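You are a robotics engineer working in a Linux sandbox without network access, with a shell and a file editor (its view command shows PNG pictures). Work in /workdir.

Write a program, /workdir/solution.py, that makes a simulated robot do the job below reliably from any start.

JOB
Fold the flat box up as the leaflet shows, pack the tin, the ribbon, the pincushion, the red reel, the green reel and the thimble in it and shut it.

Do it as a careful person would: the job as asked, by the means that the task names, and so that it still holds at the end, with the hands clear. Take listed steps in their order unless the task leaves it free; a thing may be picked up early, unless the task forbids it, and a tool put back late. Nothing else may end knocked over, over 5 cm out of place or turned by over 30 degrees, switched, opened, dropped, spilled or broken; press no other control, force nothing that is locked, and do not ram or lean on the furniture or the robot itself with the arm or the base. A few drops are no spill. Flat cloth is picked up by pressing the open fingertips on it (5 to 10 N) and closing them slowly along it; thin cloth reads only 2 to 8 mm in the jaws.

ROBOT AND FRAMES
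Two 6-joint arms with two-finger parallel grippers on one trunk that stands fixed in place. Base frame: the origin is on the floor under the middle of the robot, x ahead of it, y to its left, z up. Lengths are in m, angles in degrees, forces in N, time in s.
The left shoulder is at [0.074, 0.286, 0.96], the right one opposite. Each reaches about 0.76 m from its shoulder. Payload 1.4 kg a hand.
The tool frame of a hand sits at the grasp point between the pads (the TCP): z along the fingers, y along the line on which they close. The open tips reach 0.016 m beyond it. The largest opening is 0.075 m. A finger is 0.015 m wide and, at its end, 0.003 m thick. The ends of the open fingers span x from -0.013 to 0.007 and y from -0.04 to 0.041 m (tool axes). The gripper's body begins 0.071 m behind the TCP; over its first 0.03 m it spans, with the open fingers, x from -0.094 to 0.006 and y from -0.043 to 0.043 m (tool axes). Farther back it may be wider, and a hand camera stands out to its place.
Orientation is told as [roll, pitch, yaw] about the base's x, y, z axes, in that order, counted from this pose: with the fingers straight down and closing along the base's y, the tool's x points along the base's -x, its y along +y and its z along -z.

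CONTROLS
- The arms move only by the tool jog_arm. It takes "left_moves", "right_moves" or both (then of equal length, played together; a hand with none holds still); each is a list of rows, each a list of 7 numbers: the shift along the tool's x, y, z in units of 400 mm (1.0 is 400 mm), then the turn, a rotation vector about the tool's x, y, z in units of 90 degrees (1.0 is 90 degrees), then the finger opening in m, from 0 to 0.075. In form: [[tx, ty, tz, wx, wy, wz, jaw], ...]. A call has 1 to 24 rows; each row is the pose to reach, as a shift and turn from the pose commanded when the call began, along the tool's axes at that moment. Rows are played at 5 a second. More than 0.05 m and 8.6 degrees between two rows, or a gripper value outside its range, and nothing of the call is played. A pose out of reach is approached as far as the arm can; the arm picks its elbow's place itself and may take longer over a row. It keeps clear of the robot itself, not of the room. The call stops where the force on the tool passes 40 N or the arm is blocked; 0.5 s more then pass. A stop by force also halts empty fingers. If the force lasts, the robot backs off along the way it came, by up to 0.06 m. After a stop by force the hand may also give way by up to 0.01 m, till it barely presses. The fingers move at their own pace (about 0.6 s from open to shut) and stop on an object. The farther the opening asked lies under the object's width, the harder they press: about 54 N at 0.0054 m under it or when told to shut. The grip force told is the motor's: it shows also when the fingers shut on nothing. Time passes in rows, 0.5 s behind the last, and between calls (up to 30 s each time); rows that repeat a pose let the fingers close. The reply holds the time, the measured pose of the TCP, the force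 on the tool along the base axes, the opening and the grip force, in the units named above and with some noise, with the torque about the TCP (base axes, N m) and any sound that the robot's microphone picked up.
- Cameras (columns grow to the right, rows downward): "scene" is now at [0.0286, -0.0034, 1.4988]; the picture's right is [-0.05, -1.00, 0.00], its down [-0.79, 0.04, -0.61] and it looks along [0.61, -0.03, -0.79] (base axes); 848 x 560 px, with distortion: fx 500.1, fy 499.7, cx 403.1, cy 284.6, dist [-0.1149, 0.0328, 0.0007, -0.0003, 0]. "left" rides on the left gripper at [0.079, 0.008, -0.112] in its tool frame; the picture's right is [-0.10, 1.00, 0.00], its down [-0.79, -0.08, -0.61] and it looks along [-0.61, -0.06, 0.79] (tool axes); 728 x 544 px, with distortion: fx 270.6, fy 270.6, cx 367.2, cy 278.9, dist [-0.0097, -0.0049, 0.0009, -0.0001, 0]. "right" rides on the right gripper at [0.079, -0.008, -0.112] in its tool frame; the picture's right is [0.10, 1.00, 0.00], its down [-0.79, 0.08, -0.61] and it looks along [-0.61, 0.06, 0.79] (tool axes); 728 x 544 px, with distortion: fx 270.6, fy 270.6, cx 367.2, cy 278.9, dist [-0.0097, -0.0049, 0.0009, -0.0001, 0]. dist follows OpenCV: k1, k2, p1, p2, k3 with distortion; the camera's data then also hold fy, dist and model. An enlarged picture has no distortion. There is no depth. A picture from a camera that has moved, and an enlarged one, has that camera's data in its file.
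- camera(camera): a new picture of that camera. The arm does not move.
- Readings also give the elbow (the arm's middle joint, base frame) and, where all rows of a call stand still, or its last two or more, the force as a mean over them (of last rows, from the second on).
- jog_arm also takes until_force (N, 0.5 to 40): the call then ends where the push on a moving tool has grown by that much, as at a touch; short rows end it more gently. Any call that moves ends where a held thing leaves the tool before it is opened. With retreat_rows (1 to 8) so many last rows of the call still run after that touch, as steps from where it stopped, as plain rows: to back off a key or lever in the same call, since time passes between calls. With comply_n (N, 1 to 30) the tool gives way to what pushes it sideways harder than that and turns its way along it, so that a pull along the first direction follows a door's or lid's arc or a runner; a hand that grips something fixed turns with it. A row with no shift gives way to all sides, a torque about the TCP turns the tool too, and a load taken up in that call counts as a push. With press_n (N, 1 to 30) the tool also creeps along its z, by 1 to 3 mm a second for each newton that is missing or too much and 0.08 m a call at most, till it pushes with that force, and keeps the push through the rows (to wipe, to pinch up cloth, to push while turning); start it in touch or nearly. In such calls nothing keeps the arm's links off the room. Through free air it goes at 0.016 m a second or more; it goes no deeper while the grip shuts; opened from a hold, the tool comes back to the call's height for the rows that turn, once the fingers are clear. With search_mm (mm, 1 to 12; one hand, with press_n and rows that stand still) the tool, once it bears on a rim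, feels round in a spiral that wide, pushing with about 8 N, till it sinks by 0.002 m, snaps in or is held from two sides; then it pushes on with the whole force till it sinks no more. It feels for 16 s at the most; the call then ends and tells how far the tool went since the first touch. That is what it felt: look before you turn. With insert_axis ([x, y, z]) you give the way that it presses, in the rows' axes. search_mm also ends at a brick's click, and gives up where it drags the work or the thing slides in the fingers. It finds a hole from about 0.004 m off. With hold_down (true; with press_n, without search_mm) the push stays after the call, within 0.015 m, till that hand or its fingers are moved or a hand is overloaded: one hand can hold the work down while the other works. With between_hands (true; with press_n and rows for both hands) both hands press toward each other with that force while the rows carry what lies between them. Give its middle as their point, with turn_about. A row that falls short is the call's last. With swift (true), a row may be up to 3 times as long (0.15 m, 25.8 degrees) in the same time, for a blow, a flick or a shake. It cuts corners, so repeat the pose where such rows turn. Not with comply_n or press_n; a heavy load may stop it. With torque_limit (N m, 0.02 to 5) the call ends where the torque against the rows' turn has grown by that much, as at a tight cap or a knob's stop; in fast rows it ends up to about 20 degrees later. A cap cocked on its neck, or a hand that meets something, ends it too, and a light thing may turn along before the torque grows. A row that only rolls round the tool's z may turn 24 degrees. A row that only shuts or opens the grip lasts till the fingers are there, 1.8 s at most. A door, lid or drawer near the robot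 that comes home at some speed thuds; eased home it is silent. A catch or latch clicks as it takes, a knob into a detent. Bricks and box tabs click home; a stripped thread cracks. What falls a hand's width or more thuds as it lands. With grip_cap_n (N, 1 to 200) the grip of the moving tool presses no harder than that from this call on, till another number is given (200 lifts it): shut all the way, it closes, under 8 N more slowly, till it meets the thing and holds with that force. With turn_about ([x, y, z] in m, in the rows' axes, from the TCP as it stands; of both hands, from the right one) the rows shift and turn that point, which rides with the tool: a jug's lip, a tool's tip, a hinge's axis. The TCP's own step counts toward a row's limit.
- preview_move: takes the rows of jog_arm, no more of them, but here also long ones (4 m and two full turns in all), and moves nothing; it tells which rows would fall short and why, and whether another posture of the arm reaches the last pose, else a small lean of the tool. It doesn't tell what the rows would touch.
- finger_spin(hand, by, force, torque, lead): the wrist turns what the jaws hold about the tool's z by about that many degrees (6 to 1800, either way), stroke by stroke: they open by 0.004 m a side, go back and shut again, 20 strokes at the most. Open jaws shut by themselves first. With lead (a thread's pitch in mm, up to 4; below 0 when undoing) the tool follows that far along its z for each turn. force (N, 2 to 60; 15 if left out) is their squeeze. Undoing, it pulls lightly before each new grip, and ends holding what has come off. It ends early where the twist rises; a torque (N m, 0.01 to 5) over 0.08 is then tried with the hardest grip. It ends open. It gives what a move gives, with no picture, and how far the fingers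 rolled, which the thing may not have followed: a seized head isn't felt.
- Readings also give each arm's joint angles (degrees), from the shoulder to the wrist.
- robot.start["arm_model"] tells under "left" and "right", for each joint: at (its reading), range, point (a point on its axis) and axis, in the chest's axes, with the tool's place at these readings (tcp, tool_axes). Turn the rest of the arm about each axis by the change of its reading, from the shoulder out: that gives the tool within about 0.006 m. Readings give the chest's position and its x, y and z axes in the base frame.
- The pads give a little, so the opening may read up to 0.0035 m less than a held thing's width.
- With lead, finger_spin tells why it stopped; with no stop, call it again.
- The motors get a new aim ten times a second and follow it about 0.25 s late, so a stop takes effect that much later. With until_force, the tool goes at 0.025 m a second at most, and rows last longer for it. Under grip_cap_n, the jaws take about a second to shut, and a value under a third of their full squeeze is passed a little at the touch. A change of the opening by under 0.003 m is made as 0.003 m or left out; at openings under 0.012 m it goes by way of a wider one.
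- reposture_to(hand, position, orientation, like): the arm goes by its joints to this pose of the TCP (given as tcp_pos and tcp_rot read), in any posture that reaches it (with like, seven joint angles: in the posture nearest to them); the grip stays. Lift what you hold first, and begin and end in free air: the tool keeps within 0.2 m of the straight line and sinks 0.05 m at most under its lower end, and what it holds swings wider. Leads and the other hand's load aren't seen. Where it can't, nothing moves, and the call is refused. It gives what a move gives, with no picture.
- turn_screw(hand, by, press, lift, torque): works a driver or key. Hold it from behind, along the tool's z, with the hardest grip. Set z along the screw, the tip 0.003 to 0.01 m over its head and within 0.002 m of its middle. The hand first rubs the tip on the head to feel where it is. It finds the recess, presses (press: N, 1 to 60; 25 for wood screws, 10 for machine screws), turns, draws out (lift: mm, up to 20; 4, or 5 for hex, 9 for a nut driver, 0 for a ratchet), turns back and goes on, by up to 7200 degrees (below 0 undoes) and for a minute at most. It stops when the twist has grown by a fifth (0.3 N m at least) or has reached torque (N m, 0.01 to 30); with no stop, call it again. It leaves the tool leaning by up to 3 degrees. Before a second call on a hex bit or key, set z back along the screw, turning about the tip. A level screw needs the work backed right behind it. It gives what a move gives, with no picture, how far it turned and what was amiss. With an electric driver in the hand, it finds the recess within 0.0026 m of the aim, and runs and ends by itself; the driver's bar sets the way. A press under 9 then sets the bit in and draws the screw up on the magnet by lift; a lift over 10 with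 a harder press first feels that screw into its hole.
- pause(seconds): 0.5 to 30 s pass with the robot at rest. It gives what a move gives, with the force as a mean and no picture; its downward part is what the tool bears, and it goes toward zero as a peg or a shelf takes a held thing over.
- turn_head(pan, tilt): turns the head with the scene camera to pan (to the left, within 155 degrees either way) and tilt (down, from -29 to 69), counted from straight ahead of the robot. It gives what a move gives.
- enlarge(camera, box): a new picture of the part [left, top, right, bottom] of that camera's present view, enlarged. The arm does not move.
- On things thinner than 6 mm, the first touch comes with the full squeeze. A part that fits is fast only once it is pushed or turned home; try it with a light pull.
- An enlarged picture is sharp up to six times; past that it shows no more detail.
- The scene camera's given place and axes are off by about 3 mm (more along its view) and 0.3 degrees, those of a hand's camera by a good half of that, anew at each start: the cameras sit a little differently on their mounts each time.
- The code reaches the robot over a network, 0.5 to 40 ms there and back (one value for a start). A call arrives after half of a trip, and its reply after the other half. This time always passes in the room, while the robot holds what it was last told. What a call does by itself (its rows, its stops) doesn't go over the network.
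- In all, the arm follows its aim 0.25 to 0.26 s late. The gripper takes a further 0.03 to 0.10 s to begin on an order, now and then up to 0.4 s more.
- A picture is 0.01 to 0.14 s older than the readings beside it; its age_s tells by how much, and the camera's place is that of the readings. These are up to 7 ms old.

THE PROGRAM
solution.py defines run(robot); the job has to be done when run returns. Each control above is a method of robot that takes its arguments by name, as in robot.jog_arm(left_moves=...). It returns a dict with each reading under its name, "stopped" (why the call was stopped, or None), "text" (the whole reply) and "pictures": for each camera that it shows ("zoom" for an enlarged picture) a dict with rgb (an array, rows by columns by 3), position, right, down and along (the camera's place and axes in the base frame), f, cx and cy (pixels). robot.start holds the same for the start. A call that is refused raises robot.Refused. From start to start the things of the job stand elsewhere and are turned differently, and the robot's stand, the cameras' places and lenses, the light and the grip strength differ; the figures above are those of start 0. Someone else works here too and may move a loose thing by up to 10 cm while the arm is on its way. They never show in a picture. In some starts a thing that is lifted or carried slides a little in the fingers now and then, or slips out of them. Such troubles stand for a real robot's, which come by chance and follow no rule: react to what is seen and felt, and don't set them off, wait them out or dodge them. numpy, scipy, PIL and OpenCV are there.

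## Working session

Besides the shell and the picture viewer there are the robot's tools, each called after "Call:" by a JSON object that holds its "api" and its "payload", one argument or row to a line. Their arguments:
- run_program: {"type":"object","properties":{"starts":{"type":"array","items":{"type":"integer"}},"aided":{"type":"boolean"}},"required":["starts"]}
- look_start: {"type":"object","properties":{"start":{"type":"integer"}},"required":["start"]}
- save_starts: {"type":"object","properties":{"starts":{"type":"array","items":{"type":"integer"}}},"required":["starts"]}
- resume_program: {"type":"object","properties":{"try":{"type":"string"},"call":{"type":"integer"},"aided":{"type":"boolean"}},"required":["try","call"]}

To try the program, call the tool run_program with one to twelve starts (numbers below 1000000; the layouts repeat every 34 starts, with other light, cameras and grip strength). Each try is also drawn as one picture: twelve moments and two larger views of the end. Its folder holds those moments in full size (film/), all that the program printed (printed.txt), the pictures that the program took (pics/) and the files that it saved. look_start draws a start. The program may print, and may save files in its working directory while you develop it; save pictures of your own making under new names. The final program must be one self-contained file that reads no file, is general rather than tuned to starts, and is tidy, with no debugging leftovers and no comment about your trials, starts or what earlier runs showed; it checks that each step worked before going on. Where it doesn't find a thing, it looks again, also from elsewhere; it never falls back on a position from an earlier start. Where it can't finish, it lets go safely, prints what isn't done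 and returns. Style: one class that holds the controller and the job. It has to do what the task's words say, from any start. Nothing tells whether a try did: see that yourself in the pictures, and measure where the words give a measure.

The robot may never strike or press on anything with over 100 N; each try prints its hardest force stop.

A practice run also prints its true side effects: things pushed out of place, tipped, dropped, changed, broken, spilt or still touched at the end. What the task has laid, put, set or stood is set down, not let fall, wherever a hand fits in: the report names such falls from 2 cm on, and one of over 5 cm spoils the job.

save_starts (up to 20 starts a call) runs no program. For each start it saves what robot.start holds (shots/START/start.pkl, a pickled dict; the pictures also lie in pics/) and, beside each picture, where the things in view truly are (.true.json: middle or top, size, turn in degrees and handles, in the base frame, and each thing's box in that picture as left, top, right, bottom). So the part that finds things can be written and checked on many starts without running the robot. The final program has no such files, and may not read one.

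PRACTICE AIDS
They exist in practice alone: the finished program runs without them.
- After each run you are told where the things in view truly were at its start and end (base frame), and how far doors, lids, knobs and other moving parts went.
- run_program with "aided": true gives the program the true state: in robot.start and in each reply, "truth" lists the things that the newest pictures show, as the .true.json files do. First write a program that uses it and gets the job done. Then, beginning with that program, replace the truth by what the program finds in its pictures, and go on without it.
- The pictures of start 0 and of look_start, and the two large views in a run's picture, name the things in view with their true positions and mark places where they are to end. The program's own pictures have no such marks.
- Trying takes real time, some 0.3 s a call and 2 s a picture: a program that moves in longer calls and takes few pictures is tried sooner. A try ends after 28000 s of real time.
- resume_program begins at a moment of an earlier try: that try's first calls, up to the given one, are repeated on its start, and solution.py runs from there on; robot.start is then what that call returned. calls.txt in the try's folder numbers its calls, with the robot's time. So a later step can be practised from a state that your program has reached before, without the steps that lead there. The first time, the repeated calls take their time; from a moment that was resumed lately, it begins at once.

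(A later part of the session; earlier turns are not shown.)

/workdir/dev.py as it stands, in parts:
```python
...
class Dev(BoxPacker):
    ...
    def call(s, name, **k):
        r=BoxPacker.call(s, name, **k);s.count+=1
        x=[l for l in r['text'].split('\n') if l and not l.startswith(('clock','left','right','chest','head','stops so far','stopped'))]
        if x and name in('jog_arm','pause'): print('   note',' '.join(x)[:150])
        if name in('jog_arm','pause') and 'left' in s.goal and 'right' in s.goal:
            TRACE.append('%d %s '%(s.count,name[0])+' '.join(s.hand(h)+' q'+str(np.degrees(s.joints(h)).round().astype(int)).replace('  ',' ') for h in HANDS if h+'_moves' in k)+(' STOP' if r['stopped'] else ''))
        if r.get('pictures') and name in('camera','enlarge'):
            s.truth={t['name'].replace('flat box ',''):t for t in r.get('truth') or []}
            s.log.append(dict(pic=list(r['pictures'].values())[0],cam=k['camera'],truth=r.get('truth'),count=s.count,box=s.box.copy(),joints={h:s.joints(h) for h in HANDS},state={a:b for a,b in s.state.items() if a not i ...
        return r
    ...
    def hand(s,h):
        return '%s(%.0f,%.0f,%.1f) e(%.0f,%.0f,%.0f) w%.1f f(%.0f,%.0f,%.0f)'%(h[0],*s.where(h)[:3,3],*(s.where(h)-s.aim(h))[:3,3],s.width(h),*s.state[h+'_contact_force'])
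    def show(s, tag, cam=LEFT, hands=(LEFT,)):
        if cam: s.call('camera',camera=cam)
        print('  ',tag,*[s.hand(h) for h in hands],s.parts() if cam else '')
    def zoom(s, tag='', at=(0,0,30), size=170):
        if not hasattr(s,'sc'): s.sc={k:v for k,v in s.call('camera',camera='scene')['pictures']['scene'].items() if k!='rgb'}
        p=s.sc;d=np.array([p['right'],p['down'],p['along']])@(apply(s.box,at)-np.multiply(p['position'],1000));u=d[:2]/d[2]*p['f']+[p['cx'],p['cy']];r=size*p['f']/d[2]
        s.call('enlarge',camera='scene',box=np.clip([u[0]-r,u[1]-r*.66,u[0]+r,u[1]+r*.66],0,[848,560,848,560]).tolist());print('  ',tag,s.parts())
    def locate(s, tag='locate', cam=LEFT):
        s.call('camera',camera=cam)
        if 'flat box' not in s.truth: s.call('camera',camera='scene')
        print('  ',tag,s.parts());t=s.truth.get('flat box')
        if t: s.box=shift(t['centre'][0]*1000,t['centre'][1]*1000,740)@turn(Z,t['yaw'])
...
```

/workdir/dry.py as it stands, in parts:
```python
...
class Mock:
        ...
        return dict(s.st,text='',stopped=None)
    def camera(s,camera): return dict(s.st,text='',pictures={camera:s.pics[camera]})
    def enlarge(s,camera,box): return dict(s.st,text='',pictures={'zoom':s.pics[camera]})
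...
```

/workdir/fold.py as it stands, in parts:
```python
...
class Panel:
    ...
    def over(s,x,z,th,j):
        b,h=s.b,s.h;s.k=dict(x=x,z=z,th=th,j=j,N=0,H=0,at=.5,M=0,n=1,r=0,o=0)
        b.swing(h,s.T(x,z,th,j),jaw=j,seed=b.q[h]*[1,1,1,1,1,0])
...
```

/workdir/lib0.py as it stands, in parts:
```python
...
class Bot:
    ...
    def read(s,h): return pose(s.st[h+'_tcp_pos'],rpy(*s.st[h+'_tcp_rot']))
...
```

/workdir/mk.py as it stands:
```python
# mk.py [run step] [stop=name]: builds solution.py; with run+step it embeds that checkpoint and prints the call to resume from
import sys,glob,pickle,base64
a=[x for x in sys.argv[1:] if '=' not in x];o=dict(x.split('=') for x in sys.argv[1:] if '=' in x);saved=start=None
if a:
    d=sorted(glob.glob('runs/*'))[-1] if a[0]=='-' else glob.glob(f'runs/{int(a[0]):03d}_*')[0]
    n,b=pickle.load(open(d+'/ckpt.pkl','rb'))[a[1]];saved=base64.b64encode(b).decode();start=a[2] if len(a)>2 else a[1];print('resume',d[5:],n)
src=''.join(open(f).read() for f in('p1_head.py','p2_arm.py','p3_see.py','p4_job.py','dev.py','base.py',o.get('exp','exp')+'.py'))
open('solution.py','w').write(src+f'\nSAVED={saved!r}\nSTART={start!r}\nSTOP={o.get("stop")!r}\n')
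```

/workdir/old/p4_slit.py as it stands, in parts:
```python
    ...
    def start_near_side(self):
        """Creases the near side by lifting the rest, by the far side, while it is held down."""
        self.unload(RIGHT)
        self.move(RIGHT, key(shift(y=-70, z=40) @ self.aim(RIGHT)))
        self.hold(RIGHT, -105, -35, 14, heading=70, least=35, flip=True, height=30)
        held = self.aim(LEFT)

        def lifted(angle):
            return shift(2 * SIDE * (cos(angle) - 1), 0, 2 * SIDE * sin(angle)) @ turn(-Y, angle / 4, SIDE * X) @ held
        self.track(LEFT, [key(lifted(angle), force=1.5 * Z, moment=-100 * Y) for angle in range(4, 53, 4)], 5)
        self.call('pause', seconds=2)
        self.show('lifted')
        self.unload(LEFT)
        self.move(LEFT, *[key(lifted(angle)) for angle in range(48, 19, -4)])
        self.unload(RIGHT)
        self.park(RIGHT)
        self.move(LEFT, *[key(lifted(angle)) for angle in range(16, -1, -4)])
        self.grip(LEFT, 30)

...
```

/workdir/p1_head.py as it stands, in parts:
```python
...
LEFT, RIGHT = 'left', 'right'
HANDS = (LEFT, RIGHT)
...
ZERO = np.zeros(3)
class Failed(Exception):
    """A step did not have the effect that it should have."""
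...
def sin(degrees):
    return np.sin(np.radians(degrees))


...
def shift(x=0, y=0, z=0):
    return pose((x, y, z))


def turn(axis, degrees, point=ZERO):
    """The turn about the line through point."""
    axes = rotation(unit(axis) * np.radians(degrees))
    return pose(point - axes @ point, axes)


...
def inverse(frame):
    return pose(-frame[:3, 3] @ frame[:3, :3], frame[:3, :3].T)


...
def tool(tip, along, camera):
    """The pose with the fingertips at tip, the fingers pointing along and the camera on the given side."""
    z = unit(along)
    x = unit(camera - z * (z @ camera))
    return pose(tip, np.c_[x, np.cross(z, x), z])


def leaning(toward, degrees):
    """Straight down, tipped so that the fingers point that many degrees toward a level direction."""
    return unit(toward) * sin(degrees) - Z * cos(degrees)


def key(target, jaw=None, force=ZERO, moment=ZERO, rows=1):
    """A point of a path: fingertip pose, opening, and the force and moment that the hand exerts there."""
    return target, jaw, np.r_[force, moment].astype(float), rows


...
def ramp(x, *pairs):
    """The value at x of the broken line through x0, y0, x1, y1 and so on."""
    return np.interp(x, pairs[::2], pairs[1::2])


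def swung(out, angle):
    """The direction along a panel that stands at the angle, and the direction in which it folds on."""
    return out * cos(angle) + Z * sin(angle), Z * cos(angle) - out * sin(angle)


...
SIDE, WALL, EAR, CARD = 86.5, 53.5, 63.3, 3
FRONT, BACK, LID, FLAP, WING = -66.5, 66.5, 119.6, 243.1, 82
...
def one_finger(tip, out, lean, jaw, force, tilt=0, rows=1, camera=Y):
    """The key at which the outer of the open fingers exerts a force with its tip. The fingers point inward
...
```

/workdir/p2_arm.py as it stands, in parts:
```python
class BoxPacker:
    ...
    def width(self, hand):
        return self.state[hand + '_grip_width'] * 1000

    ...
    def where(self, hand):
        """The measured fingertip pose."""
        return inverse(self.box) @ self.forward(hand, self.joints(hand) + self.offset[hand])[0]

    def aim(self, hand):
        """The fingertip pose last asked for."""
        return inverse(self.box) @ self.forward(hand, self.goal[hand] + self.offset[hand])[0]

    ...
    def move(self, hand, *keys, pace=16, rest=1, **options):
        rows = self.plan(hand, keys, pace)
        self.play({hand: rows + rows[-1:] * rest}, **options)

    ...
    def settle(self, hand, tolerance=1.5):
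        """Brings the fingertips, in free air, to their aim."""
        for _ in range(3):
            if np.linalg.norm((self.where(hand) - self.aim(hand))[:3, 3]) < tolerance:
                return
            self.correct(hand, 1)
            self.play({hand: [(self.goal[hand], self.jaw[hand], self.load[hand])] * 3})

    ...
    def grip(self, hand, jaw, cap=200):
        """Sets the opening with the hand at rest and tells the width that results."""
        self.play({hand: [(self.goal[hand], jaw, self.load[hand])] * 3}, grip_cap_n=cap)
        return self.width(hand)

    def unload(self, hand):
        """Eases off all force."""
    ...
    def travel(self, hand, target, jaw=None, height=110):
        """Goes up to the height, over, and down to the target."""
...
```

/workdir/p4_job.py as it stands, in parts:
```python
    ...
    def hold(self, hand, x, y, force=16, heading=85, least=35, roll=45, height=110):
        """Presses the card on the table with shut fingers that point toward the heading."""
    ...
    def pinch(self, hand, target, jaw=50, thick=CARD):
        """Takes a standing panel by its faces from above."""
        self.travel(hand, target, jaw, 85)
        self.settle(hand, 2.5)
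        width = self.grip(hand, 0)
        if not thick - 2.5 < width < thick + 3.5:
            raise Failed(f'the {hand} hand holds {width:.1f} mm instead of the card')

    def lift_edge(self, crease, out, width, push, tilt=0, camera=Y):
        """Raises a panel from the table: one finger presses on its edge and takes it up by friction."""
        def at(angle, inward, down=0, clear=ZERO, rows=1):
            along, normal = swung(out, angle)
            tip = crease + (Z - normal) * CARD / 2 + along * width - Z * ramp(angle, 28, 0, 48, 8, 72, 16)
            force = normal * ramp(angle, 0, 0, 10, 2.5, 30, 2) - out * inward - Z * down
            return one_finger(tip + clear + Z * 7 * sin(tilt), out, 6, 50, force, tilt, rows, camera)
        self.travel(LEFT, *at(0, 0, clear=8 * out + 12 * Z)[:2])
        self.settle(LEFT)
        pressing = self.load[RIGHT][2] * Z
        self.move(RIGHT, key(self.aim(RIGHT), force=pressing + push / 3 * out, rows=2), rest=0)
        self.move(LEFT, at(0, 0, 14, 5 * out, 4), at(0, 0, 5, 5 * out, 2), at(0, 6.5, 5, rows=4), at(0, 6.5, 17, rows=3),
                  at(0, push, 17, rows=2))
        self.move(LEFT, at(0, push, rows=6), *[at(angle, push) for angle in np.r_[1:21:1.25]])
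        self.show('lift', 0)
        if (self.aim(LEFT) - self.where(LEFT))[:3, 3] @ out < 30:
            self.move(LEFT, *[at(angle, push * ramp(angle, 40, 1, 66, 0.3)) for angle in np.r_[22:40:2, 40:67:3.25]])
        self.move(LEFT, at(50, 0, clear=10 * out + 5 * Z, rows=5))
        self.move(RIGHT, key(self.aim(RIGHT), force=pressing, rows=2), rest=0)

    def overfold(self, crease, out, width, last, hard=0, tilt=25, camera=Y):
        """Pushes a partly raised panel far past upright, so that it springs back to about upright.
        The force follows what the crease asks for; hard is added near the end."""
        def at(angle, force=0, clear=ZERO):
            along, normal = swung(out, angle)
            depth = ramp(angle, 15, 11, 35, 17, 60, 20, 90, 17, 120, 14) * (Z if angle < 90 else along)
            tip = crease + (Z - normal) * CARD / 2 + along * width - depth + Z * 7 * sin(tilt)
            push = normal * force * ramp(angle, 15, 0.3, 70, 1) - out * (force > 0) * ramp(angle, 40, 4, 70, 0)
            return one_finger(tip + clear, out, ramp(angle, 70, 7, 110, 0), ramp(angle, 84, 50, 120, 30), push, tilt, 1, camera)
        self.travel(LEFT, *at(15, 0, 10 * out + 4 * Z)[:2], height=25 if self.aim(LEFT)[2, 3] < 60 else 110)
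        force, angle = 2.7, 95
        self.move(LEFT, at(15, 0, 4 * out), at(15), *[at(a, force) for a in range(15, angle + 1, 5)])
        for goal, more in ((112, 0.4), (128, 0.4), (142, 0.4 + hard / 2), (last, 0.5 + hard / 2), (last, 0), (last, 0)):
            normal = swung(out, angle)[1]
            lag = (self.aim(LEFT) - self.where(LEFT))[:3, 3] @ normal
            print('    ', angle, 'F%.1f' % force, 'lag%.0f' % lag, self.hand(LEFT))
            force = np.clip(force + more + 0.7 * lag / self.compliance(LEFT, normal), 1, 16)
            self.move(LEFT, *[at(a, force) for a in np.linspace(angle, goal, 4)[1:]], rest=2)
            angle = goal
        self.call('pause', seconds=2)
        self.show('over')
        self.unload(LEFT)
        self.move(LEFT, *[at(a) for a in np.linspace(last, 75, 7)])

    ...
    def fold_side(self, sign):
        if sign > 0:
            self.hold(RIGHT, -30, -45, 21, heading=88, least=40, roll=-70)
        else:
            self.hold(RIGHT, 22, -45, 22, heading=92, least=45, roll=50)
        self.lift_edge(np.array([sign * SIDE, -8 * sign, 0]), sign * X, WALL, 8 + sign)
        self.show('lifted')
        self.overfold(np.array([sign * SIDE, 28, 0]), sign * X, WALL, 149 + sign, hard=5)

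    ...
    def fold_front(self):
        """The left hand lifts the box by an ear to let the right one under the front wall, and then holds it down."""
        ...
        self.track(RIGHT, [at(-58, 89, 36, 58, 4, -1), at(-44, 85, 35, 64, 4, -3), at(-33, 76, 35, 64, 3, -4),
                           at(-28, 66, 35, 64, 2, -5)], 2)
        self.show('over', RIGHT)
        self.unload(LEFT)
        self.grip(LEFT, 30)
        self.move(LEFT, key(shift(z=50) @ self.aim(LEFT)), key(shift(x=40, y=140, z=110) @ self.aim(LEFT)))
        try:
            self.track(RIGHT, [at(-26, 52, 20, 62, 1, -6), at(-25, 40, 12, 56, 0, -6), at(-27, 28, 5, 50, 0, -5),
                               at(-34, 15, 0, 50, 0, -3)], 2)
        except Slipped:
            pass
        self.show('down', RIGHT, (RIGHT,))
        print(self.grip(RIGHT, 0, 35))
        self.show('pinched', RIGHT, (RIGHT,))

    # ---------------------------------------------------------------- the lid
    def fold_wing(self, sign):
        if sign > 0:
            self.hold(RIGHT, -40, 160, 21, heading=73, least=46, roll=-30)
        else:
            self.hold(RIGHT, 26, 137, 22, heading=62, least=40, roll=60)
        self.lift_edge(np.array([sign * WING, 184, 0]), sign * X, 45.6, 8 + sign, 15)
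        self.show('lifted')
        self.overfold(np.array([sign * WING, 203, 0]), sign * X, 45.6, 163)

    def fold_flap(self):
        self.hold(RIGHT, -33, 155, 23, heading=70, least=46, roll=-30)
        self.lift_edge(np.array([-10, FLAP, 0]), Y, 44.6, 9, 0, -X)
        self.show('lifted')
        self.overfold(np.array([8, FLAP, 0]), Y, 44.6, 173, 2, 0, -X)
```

Call:
{"api": "resume_program", "payload": {
  "try": "044_start19",
  "call": 327,
  "aided": true
}}

```text
start 19: the program ran to its end; ended at 588 s after 218 calls; force stops 0; side effects: none; picture: runs/046_start19/film.png
truly, at the start (base frame, m): flat box middle [0.356, 0.097, 0.741], turned -3.0 degrees; tin middle [0.455, -0.147, 0.75], turned -59.0 degrees; flat box inside top [0.356, 0.099, 0.743], turned -3.0 degrees; ribbon middle [0.536, -0.123, 0.75], turned -149.0 degrees; pincushion middle [0.611, -0.041, 0.754], turned -13.0 degrees; red reel middle [0.578, -0.215, 0.755], turned -128.0 degrees; green reel middle [0.695, -0.074, 0.755], turned -25.0 degrees; thimble middle [0.322, -0.168, 0.751], turned -140.0 degrees; flat box left side middle [0.243, 0.103, 0.741], turned to -0.0 degrees (shut 90.0, open 0.0); flat box back wall middle [0.361, 0.19, 0.741], turned to -0.0 degrees (shut 90.0, open 0.0); flat box left back ear middle [0.249, 0.196, 0.741], turned to 0.0 degrees (shut 90.0, open 0.0); flat box front wall middle [0.351, 0.004, 0.741], turned to -0.0 degrees (shut 90.0, open 0.0); flat box left front ear middle [0.238, 0.011, 0.741], turned to -0.0 degrees (shut 90.0, open 0.0); flat box wall top middle [0.349, -0.026, 0.741], turned to -0.0 degrees (shut 90.0, open 0.0); flat box right side middle [0.469, 0.091, 0.741], turned to -0.0 degrees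 (shut 90.0, open 0.0); flat box inner wall middle [0.347, -0.055, 0.741], turned to -0.0 degrees (shut 90.0, open 0.0)
truly, at the end (base frame, m): flat box middle [0.422, 0.131, 0.742], turned -1.0 degrees; tin middle [0.455, -0.147, 0.75], turned -59.0 degrees; flat box inside top [0.422, 0.133, 0.743], turned -1.0 degrees; ribbon middle [0.536, -0.123, 0.75], turned -149.0 degrees; pincushion middle [0.611, -0.041, 0.754], turned -13.0 degrees; red reel middle [0.578, -0.215, 0.755], turned -128.0 degrees; green reel middle [0.695, -0.074, 0.755], turned -25.0 degrees; thimble middle [0.322, -0.168, 0.751], turned -140.0 degrees; flat box lid flap middle [0.426, 0.369, 0.763], turned to 102.4 degrees (shut 90.0, open 0.0); flat box left lid wing middle [0.323, 0.316, 0.742], turned to 0.1 degrees (shut 90.0, open 0.0); flat box lid middle [0.425, 0.312, 0.741], turned to 0.0 degrees (shut 90.0, open 0.0); flat box right lid wing middle [0.503, 0.314, 0.761], turned to 100.0 degrees (shut 90.0, open 0.0); flat box left back ear middle [0.367, 0.195, 0.767], turned to 89.7 degrees (shut 90.0, open 0.0); flat box back wall middle [0.424, 0.224, 0.742], turned to -0.0 degrees (shut 90.0, open 0.0); flat box right back ear middle [0.482, 0.194, 0.77], turned to 87.6 degrees (shut 90.0, open 0.0); flat box left side middle [0.337, 0.132, 0.768], turned to 91.3 degrees (shut 90.0, open 0.0)
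truly, parts that move: flat box left side turns from 90 (shut) to 0 (open) degrees: -0 at the start, -0 to 91.4 on the way, 91.3 at the end; flat box back wall turns from 90 (shut) to 0 (open) degrees: -0 at the start, -0.2 to 1.8 on the way, -0 at the end; flat box left back ear turns from 90 (shut) to 0 (open) degrees: 0 at the start, 0 to 96.4 on the way, 89.7 at the end; flat box front wall turns from 90 (shut) to 0 (open) degrees: -0 at the start, -0 to 90.5 on the way, 89.8 at the end; flat box left front ear turns from 90 (shut) to 0 (open) degrees: -0 at the start, -0 to 90.1 on the way, 89.6 at the end; flat box wall top turns from 90 (shut) to 0 (open) degrees: -0 at the start, -0 to 97.6 on the way, 52.8 at the end; flat box right side turns from 90 (shut) to 0 (open) degrees: -0 at the start, -0 to 88.4 on the way, 86.4 at the end; flat box inner wall turns from 90 (shut) to 0 (open) degrees: -0 at the start, -0 to 108.7 on the way, 108.2 at the end
position: [-0.0004, 0.0, 0.9601]
chest axes: [[1.0, 0.0, 0.0003], [0.0, 1.0, 0.0], [-0.0003, 0.0, 1.0]]
head pan, tilt: [25.0, 62.1]
   pressed r(-23,-59,54.8) e(-13,0,-5) w0.0 f(-1,1,26) wt=70 lfe=90 iw=108 fw=90 ls=91 rfe=90 lbe=90 rs=88 box(14,12,2 y1 t0)
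   done wt=70 lfe=90 iw=108 fw=90 ls=91 rfe=90 lbe=90 box(15,13,2 y1 t0)
# wing1 345 t383
   lift l(94,184,24.9) e(-6,0,5) w50.9 f(13,2,-2) 
   lifted l(87,183,46.5) e(-11,-1,10) w50.2 f(-8,-1,1) rlw=9 lbe=90 rbe=90 ls=91 box(1,3,2 y0 t0)
     95 F2.7 lag2 l(61,202,34.3) e(2,-1,-0) w43.8 f(9,1,-0)
     112 F3.2 lag2 l(57,202,32.8) e(2,-1,-1) w34.6 f(8,1,-0)
     128 F3.8 lag-4 l(47,202,27.3) e(-2,-1,-3) w30.1 f(7,0,0)
     142 F3.9 lag-7 l(40,202,19.5) e(-3,-1,-6) w30.1 f(8,-0,1)
     163 F3.7 lag-4 l(36,202,11.3) e(-1,-1,-4) w29.8 f(3,-1,4)
     163 F3.0 lag-4 l(37,202,11.3) e(-1,-1,-4) w29.8 f(2,-1,3)
   over l(37,201,11.5) e(-0,-2,-4) w29.8 f(-0,-1,2) rlw=168 lbe=90 rbe=90 ls=91 box(1,3,2 y0 t0)
   up lbe=90 rlw=100 rbe=90 ls=91 box(1,3,2 y0 t0)
# wing2 409 t448
   lift l(-14,187,61.9) e(87,3,42) w49.6 f(-0,0,-4) 
   lifted l(-67,183,53.4) e(31,-1,17) w49.6 f(2,0,-3) rlw=100 rbe=88 lbe=90 rs=86 box(1,-2,2 y-1 t0)
     95 F2.7 lag-21 l(-38,207,36.8) e(21,4,2) w43.8 f(-4,-1,0)
     112 F1.4 lag-9 l(-46,205,31.5) e(9,2,-2) w34.9 f(-4,-1,0)
     128 F1.0 lag-7 l(-43,205,27.3) e(6,2,-3) w31.7 f(-3,-0,1)
     142 F1.0 lag-5 l(-39,205,21.9) e(4,2,-3) w31.7 f(-4,-0,2)
     163 F1.0 lag-4 l(-37,205,11.6) e(1,2,-4) w31.7 f(-4,-0,1)
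     163 F1.0 lag-4 l(-36,205,11.6) e(1,2,-4) w31.7 f(-3,-1,1)
   over l(-36,205,11.6) e(1,2,-4) w31.7 f(-4,-0,2) rlw=100 rbe=88 lbe=90 rs=86 box(1,-2,2 y-1 t0)
   up rlw=100 rbe=88 lbe=90 rs=86 box(1,-2,2 y-1 t0)
# flap 475 t510
   lift l(-13,212,34.1) e(-3,-49,16) w49.6 f(-1,1,-2) 
   lifted l(-7,246,45.4) e(3,-12,12) w49.6 f(2,0,-2) lf=7 lbe=90 rlw=100 rbe=88 ls=91 box(0,2,2 y-1 t0)
     95 F2.7 lag6 l(8,226,31.9) e(0,6,1) w44.5 f(6,4,1)
     112 F4.0 lag-1 l(8,216,28.4) e(-0,-0,-1) w34.2 f(4,5,-0)
     128 F4.2 lag-2 l(7,210,24.4) e(-1,-0,-2) w31.7 f(0,3,4)
     142 F5.4 lag-6 l(7,203,16.1) e(-1,-2,-5) w31.4 f(0,2,5)
     173 F5.7 lag-1 l(7,199,5.3) e(-1,1,-1) w31.4 f(0,1,10)
     173 F5.3 lag-1 l(7,199,5.3) e(-1,1,-1) w31.4 f(-2,1,9)
   over l(7,199,5.3) e(-1,1,-1) w31.4 f(-3,1,8) lf=172 rlw=100 lbe=90 rbe=88 ls=91 box(0,1,2 y-1 t0)
   up lbe=90 lf=102 rlw=100 rbe=88 ls=91 box(0,1,2 y-1 t0)
# fin 535 t574
    lf=102 rlw=100 lbe=90 rbe=88 ls=91 box(-0,1,2 y0 t0)
# end 545 t588
```

```bash
cd /workdir && cat > e2.py <<'EOF'
def ang(s,*names,cam=RIGHT):
    s.call('camera',camera=cam);return ' '.join('%.1f'%s.truth[n]['now'] if n in s.truth else '-' for n in names)
def click(s):
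    def P(t): print(t,'w%.1f g%.0f z%.1f'%(s.width(RIGHT),s.state['right_finger_force'],s.where(RIGHT)[2,3]),ang(s,'front wall','wall top','inner wall'))
    P('start');s.grip(RIGHT,0,200);P('full');a=s.aim(RIGHT)
    s.move(RIGHT,key(a,force=-20*Z,rows=4),rest=3);P('down')
    s.unload(RIGHT);s.grip(RIGHT,20);P('open');s.grip(RIGHT,0,12);P('cap12')
    s.move(RIGHT,key(shift(z=-8)@a,force=-22*Z,rows=5),rest=3);P('down')
    s.grip(RIGHT,0,200);P('full');s.unload(RIGHT)
    g=shift(395,105,740);m=inverse(s.box)@g;a=s.aim(RIGHT)
    s.move(RIGHT,key(shift(z=5)@a),key(shift(z=5)@m@a),key(m@a));s.box=g
    s.grip(RIGHT,30);s.move(RIGHT,key(shift(x=30,z=90)@s.aim(RIGHT)));s.call('pause',seconds=3);P('free');s.locate('done',RIGHT)
    print([k for k in s.state if not k.startswith(('left','right'))])
def reloc(s):
    a,b=s.truth.get('flat box'),s.truth.get('lid')
    if a and b:
        a,b=np.multiply(a['centre'],1000),np.multiply(b['centre'],1000);d=b-a;s.box=shift(b[0],b[1],740)@turn(Z,np.degrees(np.arctan2(-d[0],d[1])))@shift(y=-181.3)
def trial(s,tilt,lean,seat,push,fast,y=186):
    out=-X;crease=np.array([-WING,y,0]);width=45.6
    def at(angle,inward,down=0,clear=ZERO,rows=1):
        along,normal=swung(out,angle);tip=crease+(Z-normal)*CARD/2+along*width
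        force=normal*ramp(angle,0,0,10,2.5,30,2)-out*inward-Z*down
        return one_finger(tip+clear+Z*7*sin(tilt),out,lean,50,force,tilt,rows,Y)
    def P():
        w=s.where(LEFT);t=w[:3,3]+w[:3,1]*np.sign(w[:3,1]@out)*25-Z*7*sin(tilt);return '(%.1f %.1f %s)'%(t[0]+127.6,t[2],ang(s,'left lid wing',cam=LEFT))
    s.travel(LEFT,*at(0,0,clear=8*out+12*Z)[:2],height=20);s.settle(LEFT)
    s.move(LEFT,at(0,0,8,5*out,4),at(0,0,2,5*out,2),at(0,push,2,rows=5));o=[P()]
    s.move(LEFT,at(0,push,seat,rows=3));o+=[P()]
    if fast: s.move(LEFT,at(0,push,rows=1),at(6,push),at(11,push))
    else: s.move(LEFT,at(0,push,rows=6),*[at(angle,push) for angle in np.r_[1:12:1.25]])
    o+=[P()];print(tilt,lean,seat,push,fast,*o)
    s.move(LEFT,at(8,0,clear=8*out+8*Z,rows=3));reloc(s)
def trials(s):
    L=[(15,6,17,7,0),(15,6,17,7,1),(15,12,17,7,0),(15,12,17,7,1),(15,20,17,7,0),(15,20,17,7,1),(15,12,4,7,0),(15,12,4,7,1),
       (0,6,17,7,0),(0,12,17,7,0),(0,12,17,7,1),(0,20,17,7,1),(15,12,17,10,1),(15,12,24,5,1),(15,3,17,7,0),(15,3,17,7,1)]
    for i,p in enumerate(L):
        if i%8==0:
            s.travel(LEFT,tool((-130,240,60),leaning(-Y,15),Y),50);s.call('camera',camera=LEFT);reloc(s)
            s.hold(RIGHT,36,136,24,heading=61,least=40,roll=60,height=40 if i else 110)
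        trial(s,*p)
STEPS=[('click',click),('trials',trials)]
EOF
python3 - <<'EOF'
d=open('/workdir/dev.py').read()
d=d.replace("if x and name=='jog_arm': print","if x and name in('jog_arm','pause'): print")
open('/workdir/dev.py','w').write(d)
EOF
python3 mk.py 44 carry click exp=e2 && python3 dry.py | cut -c1-220
```

```text
resume 044_start19 327
  click    cmd 89/328 slip 90/328 cplate 31/350 hands 98/328 low 61/342/r far 491/354 
  trials   cmd 23/520:trial<trials slip -18/526 cplate 20/441:trial<trials hands 14/520:trial<trials low 51/369/r far 489/360 !!
```

```bash
cd /workdir && sed -i 's/(0,6,17,7,0),(0,12,17,7,0),(0,12,17,7,1),(0,20,17,7,1)/(6,6,17,7,0),(6,12,17,7,0),(6,12,17,7,1),(6,20,17,7,1)/; s/g=shift(395,105,740)/g=shift(402,105,740)/; s/^        trial(s,\*p)/        try: trial(s,*p)\n        except Failed as e: print(p,str(e)[:90])/' e2.py && python3 mk.py 44 carry click exp=e2 && python3 dry.py | cut -c1-220
```

```text
resume 044_start19 327
  click    cmd 89/328 slip 90/328 cplate 31/350 hands 98/328 low 61/342/r far 491/354 
  trials   cmd 36/523 slip -13/526 cplate 26/441:trial<trials hands 24/537 low 51/369/r far 489/360 !!
```

Call:
{"api": "resume_program", "payload": {
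  "try": "044_start19",
  "call": 327,
  "aided": true
}}

```text
start 19: the program ran to its end; ended at 645 s after 391 calls; force stops 1, the hardest at 41 N; side effects: kit box lid is still touched; kit box left side is still touched; picture: runs/047_start19/film.png
truly, at the start (base frame, m): flat box middle [0.356, 0.097, 0.741], turned -3.0 degrees; tin middle [0.455, -0.147, 0.75], turned -59.0 degrees; flat box inside top [0.356, 0.099, 0.743], turned -3.0 degrees; ribbon middle [0.536, -0.123, 0.75], turned -149.0 degrees; pincushion middle [0.611, -0.041, 0.754], turned -13.0 degrees; red reel middle [0.578, -0.215, 0.755], turned -128.0 degrees; green reel middle [0.695, -0.074, 0.755], turned -25.0 degrees; thimble middle [0.322, -0.168, 0.751], turned -140.0 degrees; flat box left side middle [0.243, 0.103, 0.741], turned to -0.0 degrees (shut 90.0, open 0.0); flat box back wall middle [0.361, 0.19, 0.741], turned to -0.0 degrees (shut 90.0, open 0.0); flat box left back ear middle [0.249, 0.196, 0.741], turned to 0.0 degrees (shut 90.0, open 0.0); flat box front wall middle [0.351, 0.004, 0.741], turned to -0.0 degrees (shut 90.0, open 0.0); flat box left front ear middle [0.238, 0.011, 0.741], turned to -0.0 degrees (shut 90.0, open 0.0); flat box wall top middle [0.349, -0.026, 0.741], turned to -0.0 degrees (shut 90.0, open 0.0); flat box right side middle [0.469, 0.091, 0.741], turned to -0.0 degrees (shut 90.0, open 0.0); flat box inner wall middle [0.347, -0.055, 0.741], turned to -0.0 degrees (shut 90.0, open 0.0)
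truly, at the end (base frame, m): flat box middle [0.418, 0.105, 0.742], turned -18.0 degrees; tin middle [0.455, -0.147, 0.75], turned -59.0 degrees; flat box inside top [0.419, 0.107, 0.743], turned -18.0 degrees; pincushion middle [0.611, -0.041, 0.754], turned -13.0 degrees; red reel middle [0.578, -0.215, 0.755], turned -128.0 degrees; green reel middle [0.695, -0.074, 0.755], turned -25.0 degrees; flat box left lid wing middle [0.379, 0.312, 0.743], turned to 3.3 degrees (shut 90.0, open 0.0); flat box back wall middle [0.447, 0.194, 0.741], turned to -0.0 degrees (shut 90.0, open 0.0); flat box lid middle [0.474, 0.278, 0.741], turned to 0.0 degrees (shut 90.0, open 0.0); flat box right back ear middle [0.496, 0.155, 0.769], turned to 73.8 degrees (shut 90.0, open 0.0); flat box right lid wing middle [0.572, 0.249, 0.742], turned to 0.1 degrees (shut 90.0, open 0.0); flat box left back ear middle [0.383, 0.185, 0.769], turned to 86.4 degrees (shut 90.0, open 0.0); flat box lid flap middle [0.5, 0.357, 0.742], turned to 0.1 degrees (shut 90.0, open 0.0); flat box right side middle [0.501, 0.078, 0.768], turned to 88.7 degrees (shut 90.0, open 0.0); flat box left side middle [0.335, 0.132, 0.768], turned to 88.7 degrees (shut 90.0, open 0.0); flat box front wall middle [0.397, 0.042, 0.768], turned to 89.5 degrees (shut 90.0, open 0.0)
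truly, parts that move: flat box left side turns from 90 (shut) to 0 (open) degrees: -0 at the start, -0 to 91.4 on the way, 88.7 at the end; flat box back wall turns from 90 (shut) to 0 (open) degrees: -0 at the start, -0.8 to -0 on the way, -0 at the end; flat box left back ear turns from 90 (shut) to 0 (open) degrees: 0 at the start, 0 to 89.8 on the way, 86.4 at the end; flat box front wall turns from 90 (shut) to 0 (open) degrees: -0 at the start, -0 to 90.1 on the way, 89.5 at the end; flat box left front ear turns from 90 (shut) to 0 (open) degrees: -0 at the start, -0 to 89.7 on the way, 89.6 at the end; flat box wall top turns from 90 (shut) to 0 (open) degrees: -0 at the start, -0 to 80.7 on the way, 80.4 at the end; flat box right side turns from 90 (shut) to 0 (open) degrees: -0 at the start, -0 to 88.8 on the way, 88.7 at the end; flat box inner wall turns from 90 (shut) to 0 (open) degrees: -0 at the start, -0 to 108.7 on the way, 98.7 at the end
# click 327 t369
start w11.2 g15 z15.2 90.1 72.2 108.0
full w8.3 g58 z15.0 90.0 72.3 107.9
down w8.3 g58 z8.6 90.0 72.3 107.9
open w20.5 g0 z17.5 89.8 69.7 108.7
cap12 w9.0 g22 z18.0 89.9 71.7 108.5
   note heard: click, click
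down w9.0 g22 z6.8 89.7 80.6 99.9
full w9.0 g22 z6.5 89.7 80.7 99.8
free w29.8 g0 z94.0 89.5 80.4 98.7
   done wt=80 lfe=90 iw=99 fw=90 ls=91 lbe=90 rs=89 box(16,16,2 y0 t0)
['stopped', 'clock', 'chest position', 'chest axes', 'head pan, tilt', 'arm_model', 'taken', 'every row is in reach', 'text', 'truth', 'pictures', 'heard']
# trials 359 t392
15 6 17 7 0 (-0.2 3.5 1.9) (-1.6 1.1 0.0) (2.3 14.0 15.4)
15 6 17 7 1 (0.8 1.6 0.0) (-0.6 0.7 -0.0) (2.0 9.0 9.1)
15 12 17 7 0 (-8.6 2.0 0.7) (-10.8 0.9 0.7) (7.2 11.1 10.4)
15 12 17 7 1 (7.6 4.4 0.9) (5.1 1.6 0.0) (73.2 43.1 0.6)
   restate l(-120,184,11.1) e(1,0,0) w49.9 f(-1,-0,6)
(15, 20, 17, 7, 0) the arm was stopped: stopped in row 12 (left hand): the force on the tool passed its limit
15 20 17 7 1 (-13.5 2.2 0.6) (-18.1 -1.0 0.6) (72.4 42.9 0.2)
15 12 4 7 0 (60.4 21.9 0.4) (61.6 21.5 0.4) (77.8 44.5 0.4)
15 12 4 7 1 (66.3 23.5 0.4) (66.1 22.9 0.4) (84.2 49.0 0.4)
   restate r(70,148,212.0) e(34,12,172) w0.0 f(-2,-3,-2)
6 6 17 7 0 (1.2 2.9 0.3) (-0.2 0.3 0.0) (84.4 47.7 2.0)
6 12 17 7 0 (1.5 1.9 0.4) (-0.6 0.6 0.4) (80.9 48.7 3.0)
6 12 17 7 1 (0.9 3.1 1.6) (-1.1 1.0 0.4) (86.9 57.1 2.7)
6 20 17 7 1 (-12.9 2.0 2.7) (-16.4 -0.2 2.7) (75.3 51.2 1.8)
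15 12 17 10 1 (7.8 4.3 2.9) (6.0 1.0 -0.0) (102.8 66.2 2.7)
15 12 24 5 1 (0.6 4.5 3.4) (-2.3 0.1 0.0) (59.1 43.8 2.7)
15 3 17 7 0 (1.6 0.7 1.7) (0.8 -0.5 1.6) (3.8 11.8 14.8)
15 3 17 7 1 (2.1 3.2 2.4) (1.0 -0.4 0.0) (4.9 16.2 18.6)
# end 718 t644
```

```bash
cd /workdir && python3 - <<'EOF'
e=open('e2.py').read()
a=e.index("    s.move(LEFT,at(0,0,8,5*out,4)");b=e.index("    if fast:")
e=e[:a]+"    s.move(LEFT,at(0,0,10,5*out,4),at(0,0,5,5*out,1),at(0,7,5,rows=4),at(0,7,seat,rows=3),at(0,push,seat,rows=1));w=s.where(LEFT);o=['lean%.1f'%np.degrees(np.arcsin(-w[:3,2]@out))]\n"+e[b:]
a=e.index("    L=[(15,6");b=e.index("    for i,p in enumerate")
e=e[:a]+"""    L=[(15,0,17,7,0),(15,1.5,17,7,0),(15,3,17,7,0),(15,4.5,17,7,0),(6,0,17,7,0),(6,1.5,17,7,0),(6,3,17,7,0),(6,4.5,17,7,0),
       (15,-1.5,17,7,0),(15,3,17,4,0),(15,1.5,17,4,0),(15,3,17,11,0),(15,1.5,17,11,0),(15,3,8,7,0),(15,1.5,8,7,0),(6,3,17,11,0)]
"""+e[b:]
e=e.replace("np.r_[1:12:1.25]","np.r_[1:9:1.25]").replace("if i%8==0:","if i==0:").replace("s.hold(RIGHT,36,136,24","s.hold(RIGHT,36,140,25")
open('e2.py','w').write(e)
EOF
python3 mk.py 47 trials exp=e2 && python3 dry.py | cut -c1-220
```

```text
resume 047_start19 359
  trials   cmd 28/426 slip -28/428 cplate 72/361 hands 36/465 low 37/368/r far 489/359 
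```

Call:
{"api": "resume_program", "payload": {
  "try": "047_start19",
  "call": 359,
  "aided": true
}}

```text
start 19: the program ran to its end; ended at 636 s after 289 calls; force stops 0; side effects: kit box lid is still touched; kit box left side is still touched; picture: runs/048_start19/film.png
truly, at the start (base frame, m): flat box middle [0.356, 0.097, 0.741], turned -3.0 degrees; tin middle [0.455, -0.147, 0.75], turned -59.0 degrees; flat box inside top [0.356, 0.099, 0.743], turned -3.0 degrees; ribbon middle [0.536, -0.123, 0.75], turned -149.0 degrees; pincushion middle [0.611, -0.041, 0.754], turned -13.0 degrees; red reel middle [0.578, -0.215, 0.755], turned -128.0 degrees; green reel middle [0.695, -0.074, 0.755], turned -25.0 degrees; thimble middle [0.322, -0.168, 0.751], turned -140.0 degrees; flat box left side middle [0.243, 0.103, 0.741], turned to -0.0 degrees (shut 90.0, open 0.0); flat box back wall middle [0.361, 0.19, 0.741], turned to -0.0 degrees (shut 90.0, open 0.0); flat box left back ear middle [0.249, 0.196, 0.741], turned to 0.0 degrees (shut 90.0, open 0.0); flat box front wall middle [0.351, 0.004, 0.741], turned to -0.0 degrees (shut 90.0, open 0.0); flat box left front ear middle [0.238, 0.011, 0.741], turned to -0.0 degrees (shut 90.0, open 0.0); flat box wall top middle [0.349, -0.026, 0.741], turned to -0.0 degrees (shut 90.0, open 0.0); flat box right side middle [0.469, 0.091, 0.741], turned to -0.0 degrees (shut 90.0, open 0.0); flat box inner wall middle [0.347, -0.055, 0.741], turned to -0.0 degrees (shut 90.0, open 0.0)
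truly, at the end (base frame, m): flat box middle [0.434, 0.12, 0.742], turned -4.0 degrees; flat box inside top [0.434, 0.121, 0.743], turned -4.0 degrees; ribbon middle [0.536, -0.123, 0.75], turned -149.0 degrees; pincushion middle [0.611, -0.041, 0.754], turned -13.0 degrees; red reel middle [0.578, -0.215, 0.755], turned -128.0 degrees; green reel middle [0.695, -0.074, 0.755], turned -25.0 degrees; flat box left lid wing middle [0.347, 0.311, 0.742], turned to 0.0 degrees (shut 90.0, open 0.0); flat box back wall middle [0.441, 0.213, 0.741], turned to -0.0 degrees (shut 90.0, open 0.0); flat box lid middle [0.448, 0.3, 0.741], turned to 0.0 degrees (shut 90.0, open 0.0); flat box right back ear middle [0.497, 0.179, 0.769], turned to 87.7 degrees (shut 90.0, open 0.0); flat box left back ear middle [0.383, 0.187, 0.767], turned to 89.7 degrees (shut 90.0, open 0.0); flat box right lid wing middle [0.55, 0.295, 0.742], turned to 0.2 degrees (shut 90.0, open 0.0); flat box lid flap middle [0.455, 0.383, 0.742], turned to 0.1 degrees (shut 90.0, open 0.0); flat box right side middle [0.521, 0.113, 0.768], turned to 88.7 degrees (shut 90.0, open 0.0); flat box left side middle [0.348, 0.126, 0.768], turned to 91.4 degrees (shut 90.0, open 0.0); flat box front wall middle [0.429, 0.053, 0.768], turned to 89.5 degrees (shut 90.0, open 0.0)
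truly, parts that move: flat box left side turns from 90 (shut) to 0 (open) degrees: -0 at the start, -0 to 91.4 on the way, 91.4 at the end; flat box back wall turns from 90 (shut) to 0 (open) degrees: -0 at the start, -0.8 to -0 on the way, -0 at the end; flat box left back ear turns from 90 (shut) to 0 (open) degrees: 0 at the start, 0 to 89.8 on the way, 89.7 at the end; flat box front wall turns from 90 (shut) to 0 (open) degrees: -0 at the start, -0 to 90.1 on the way, 89.5 at the end; flat box left front ear turns from 90 (shut) to 0 (open) degrees: -0 at the start, -0 to 89.7 on the way, 89.6 at the end; flat box wall top turns from 90 (shut) to 0 (open) degrees: -0 at the start, -0 to 80.7 on the way, 80.4 at the end; flat box right side turns from 90 (shut) to 0 (open) degrees: -0 at the start, -0 to 88.8 on the way, 88.7 at the end; flat box inner wall turns from 90 (shut) to 0 (open) degrees: -0 at the start, -0 to 108.7 on the way, 98.7 at the end
# trials 359 t392
15 0 17 7 0 lean-0.1 (83.3 32.7 0.1)
15 1.5 17 7 0 lean1.5 (2.7 8.5 7.2)
15 3 17 7 0 lean2.4 (2.6 6.4 5.5)
15 4.5 17 7 0 lean3.4 (2.7 6.6 6.1)
6 0 17 7 0 lean13.8 (80.3 28.6 0.0)
6 1.5 17 7 0 lean-0.8 (73.7 22.6 0.0)
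6 3 17 7 0 lean1.5 (82.2 34.3 1.0)
6 4.5 17 7 0 lean4.5 (4.3 10.2 10.7)
15 -1.5 17 7 0 lean12.3 (80.0 26.8 0.1)
15 3 17 4 0 lean2.2 (2.0 9.6 9.6)
15 1.5 17 4 0 lean1.9 (43.5 24.4 0.1)
15 3 17 11 0 lean3.4 (113.1 43.2 0.0)
15 1.5 17 11 0 lean0.5 (112.6 44.5 0.1)
15 3 8 7 0 lean3.2 (3.1 10.6 11.2)
15 1.5 8 7 0 lean2.3 (3.4 11.2 11.3)
6 3 17 11 0 lean0.6 (114.9 43.5 0.0)
# end 648 t636
```

```bash
cd /workdir && python3 - <<'EOF'
j=open('p4_job.py').read()
j=j.replace("def lift_edge(self, crease, out, width, push, tilt=0, camera=Y):","def lift_edge(self, crease, out, width, push, tilt=0, camera=Y, lean=4.5):")
j=j.replace("return one_finger(tip + clear + Z * 7 * sin(tilt), out, 6, 50,","return one_finger(tip + clear + Z * 7 * sin(tilt), out, lean, 50,")
a=j.index("        self.move(LEFT, at(0, 0, 14, 5 * out, 4)");b=j.index("        self.move(LEFT, at(50, 0, clear")
j=j[:a]+'''        self.move(LEFT, at(0, 0, 10, 5 * out, 4), at(0, 0, 5, 5 * out), at(0, 6.5, 5, rows=4), at(0, 6.5, 12, rows=3))
        self.move(LEFT, at(0, push, rows=3), *[at(angle, push * ramp(angle, 44, 1, 66, 0.4))
                                               for angle in (3, 7, 12, 18, 24, 30, 36, 42, 48, 54, 60, 66)])
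        self.show('lift')
'''+j[b:]
j=j.replace("sign * X, WALL, 8 + sign)","sign * X, WALL, 7.5 + sign)").replace("45.6, 8 + sign, 15)","45.6, 7.5 + sign, 15)").replace("44.6, 9, 0, -X)","44.6, 8, 0, -X)")
j=j.replace("            print('    ', angle, 'F%.1f' % force, 'lag%.0f' % lag, self.hand(LEFT))\n","")
j=j.replace("45.6, 163)","45.6, 157)")
j=j.replace('''        print(self.grip(RIGHT, 0, 35))
        self.show('pinched', RIGHT, (RIGHT,))
''','''        self.unload(RIGHT)
        self.grip(RIGHT, 0, 12)
        self.move(RIGHT, key(shift(z=-8) @ self.aim(RIGHT), force=-22 * Z, rows=5), rest=3)
        self.show('pinched', RIGHT, (RIGHT,))
''').replace("at(-34, 15, 0, 50, 0, -3)], 2)","at(-34, 19, 0, 50, 0, -3)], 2)")
j+='''
    def fold_back(self):
        """The right hand tips the tray to let the left one under the lid, and then holds it down."""
        grip = tool((-10, -63, 22), leaning(X, 15), -X)
        self.pinch(RIGHT, grip, 44, 9.8)
        self.travel(LEFT, nudge(272, 14, 47)[0], 0)
        self.move(RIGHT, key(turn(X, 9, -68 * Y) @ grip, rows=5))
        self.move(LEFT, nudge(218, 14, 47), nudge(214, 42, 47))
        self.show('under', RIGHT, HANDS)
        self.move(RIGHT, key(grip, rows=4), key(grip, force=-12 * Z, moment=-250 * X, rows=3))
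        arc = []
        for angle in range(22, 101, 6):
            along, normal = swung(Y, angle)
            tip = BACK * Y + along * ramp(angle, 16, 153, 45, 150, 90, 95)
            arc.append(nudge(tip[1], tip[2], 47, normal * ramp(angle, 20, 1, 90, 2.5)))
        self.move(LEFT, *arc, rest=8)
        self.show('back', RIGHT, HANDS)
        self.move(LEFT, nudge(130, 85, 47), nudge(210, 85, 47))
        self.unload(RIGHT)
        self.grip(RIGHT, 40)
        self.move(RIGHT, key(shift(z=55) @ grip))

    def shut(self):
        """The right fingers hold the front wall down and guide the flap in while the left ones bring the lid over."""
        def at(angle, force=2.5, reach=85):
            along, normal = swung(Y, angle)
            tip = np.array([0, BACK, WALL + 1]) + along * reach - normal * 3.5
            return nudge(tip[1], tip[2], ramp(angle, 100, 47, 170, 15), normal * force)
        guide = turn(X, 50) @ tool(ZERO, -Z, -X)
        guide = shift(0, -54.5, 56.5) @ guide
        self.travel(RIGHT, shift(z=12) @ guide, 0)
        self.settle(RIGHT)
        self.move(RIGHT, key(guide, rows=2), key(guide, force=-12 * Z + 3 * Y, rows=4))
        self.travel(LEFT, nudge(215, 110, 47)[0], 0)
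        self.move(LEFT, nudge(140, 118, 47, -Y), *[at(angle) for angle in range(75, 136, 6)])
        self.show('half', RIGHT, HANDS)
        self.zoom()
        self.move(LEFT, *[at(angle) for angle in range(139, 156, 4)])
        self.show('near', RIGHT, HANDS)
        self.move(LEFT, *[at(angle, 3.5) for angle in range(157, 168, 2)])
        self.show('in', RIGHT, HANDS)
        self.zoom()
        self.unload(RIGHT)
        self.move(RIGHT, key(shift(y=-50, z=25) @ guide))
        self.move(LEFT, *[at(angle, 5) for angle in range(170, 181, 2)], at(180, 22)[:3] + (5,), rest=5)
        self.show('pressed', RIGHT, HANDS)
        self.unload(LEFT)
        self.move(LEFT, key(shift(z=20) @ self.aim(LEFT), rows=4), key(shift(z=90) @ self.aim(LEFT)))
        self.show('free', RIGHT, HANDS)
'''
open('p4_job.py','w').write(j)
h=open('p1_head.py').read()
h=h.rstrip('\n')+'''


def nudge(y, z, lean, force=ZERO):
    """The key at which shut fingers that point toward the front by lean push on the middle of the lid."""
    return key(shift(0, y, z) @ turn(X, -lean) @ tool(ZERO, -Z, -X), 0, force)

'''
open('p1_head.py','w').write(h)
EOF
cat > exp.py <<'EOF'
def front(s):
    s.unload(RIGHT);s.move(RIGHT,key(shift(y=-45,z=20)@s.aim(RIGHT)));s.fold_front()
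def up2(s,tag='up'):
    s.unload(LEFT);s.travel(LEFT,tool((0,320,130),leaning(-Y,10),Y));s.locate(tag)
def retry(s,fold,name,least):
    for i in range(3):
        fold();up2(s)
        if s.truth.get(name,{}).get('now',0)>least: return
    raise Failed(name)
STEPS=[('wing1',lambda s:retry(s,lambda:s.fold_wing(1),'right lid wing',80)),('wing2',lambda s:retry(s,lambda:s.fold_wing(-1),'left lid wing',80)),('flap',lambda s:retry(s,s.fold_flap,'lid flap',90)),
('back',lambda s:(s.fold_back(),s.locate('back',RIGHT),s.zoom())),('shut',lambda s:s.shut()),('fin',fin)]
TR={'far side':90,'near side':90,'far back ear':90,'near back ear':90,'far front ear':90,'near front ear':90,'front':90,'top':90,'inner':90}
FOLDS={'wing1':TR,'wing2':{**TR,'far wing':97},'flap':{**TR,'far wing':97,'near wing':97}}
EOF
python3 - <<'EOF'
d=open('/workdir/dry.py').read()
d=d.replace("def camera(s,camera): return dict(s.st,text='',pictures={camera:s.pics[camera]})","def camera(s,camera): return dict(s.st,text='',pictures={camera:s.pics[camera]},truth=[dict(name=n,now=100) for n in('right lid wing','left lid wing','lid flap')])")
open('/workdir/dry.py','w').write(d)
EOF
python3 mk.py 47 trials wing1 && python3 dry.py | cut -c1-220
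```

```text
resume 047_start19 359
  wing1    cmd 55/371 slip 26/371 cplate 46/363 hands 39/395 low 26/363/r far 622/385 card 20/363/r 
  wing2    cmd 37/427 slip -15/427 cplate 58/411 hands 31/429 low 26/411/r far 469/463 card 6/419/r:hold<fold_wing 
  flap     cmd 57/507 slip -8/507 cplate 42/481 hands 23/507 low 26/475/r far 539/517 card 6/467/r:unload<travel 
  back     cmd 17/542:fold_back slip 38/542 cplate 58/523 hands 64/542 low 26/523/r far 530/547 card -3/529/r:grip<pinch !!
  shut     cmd 3/578:unload<shut slip 3/578 cplate 108/559 hands 34/574 low 80/563/r far 525/565 card 22/563/r !!
  fin      cmd 57/590 slip 57/590 cplate 96/590 hands 83/590 low 105/590/r far 479/592 card 76/590/r 
```

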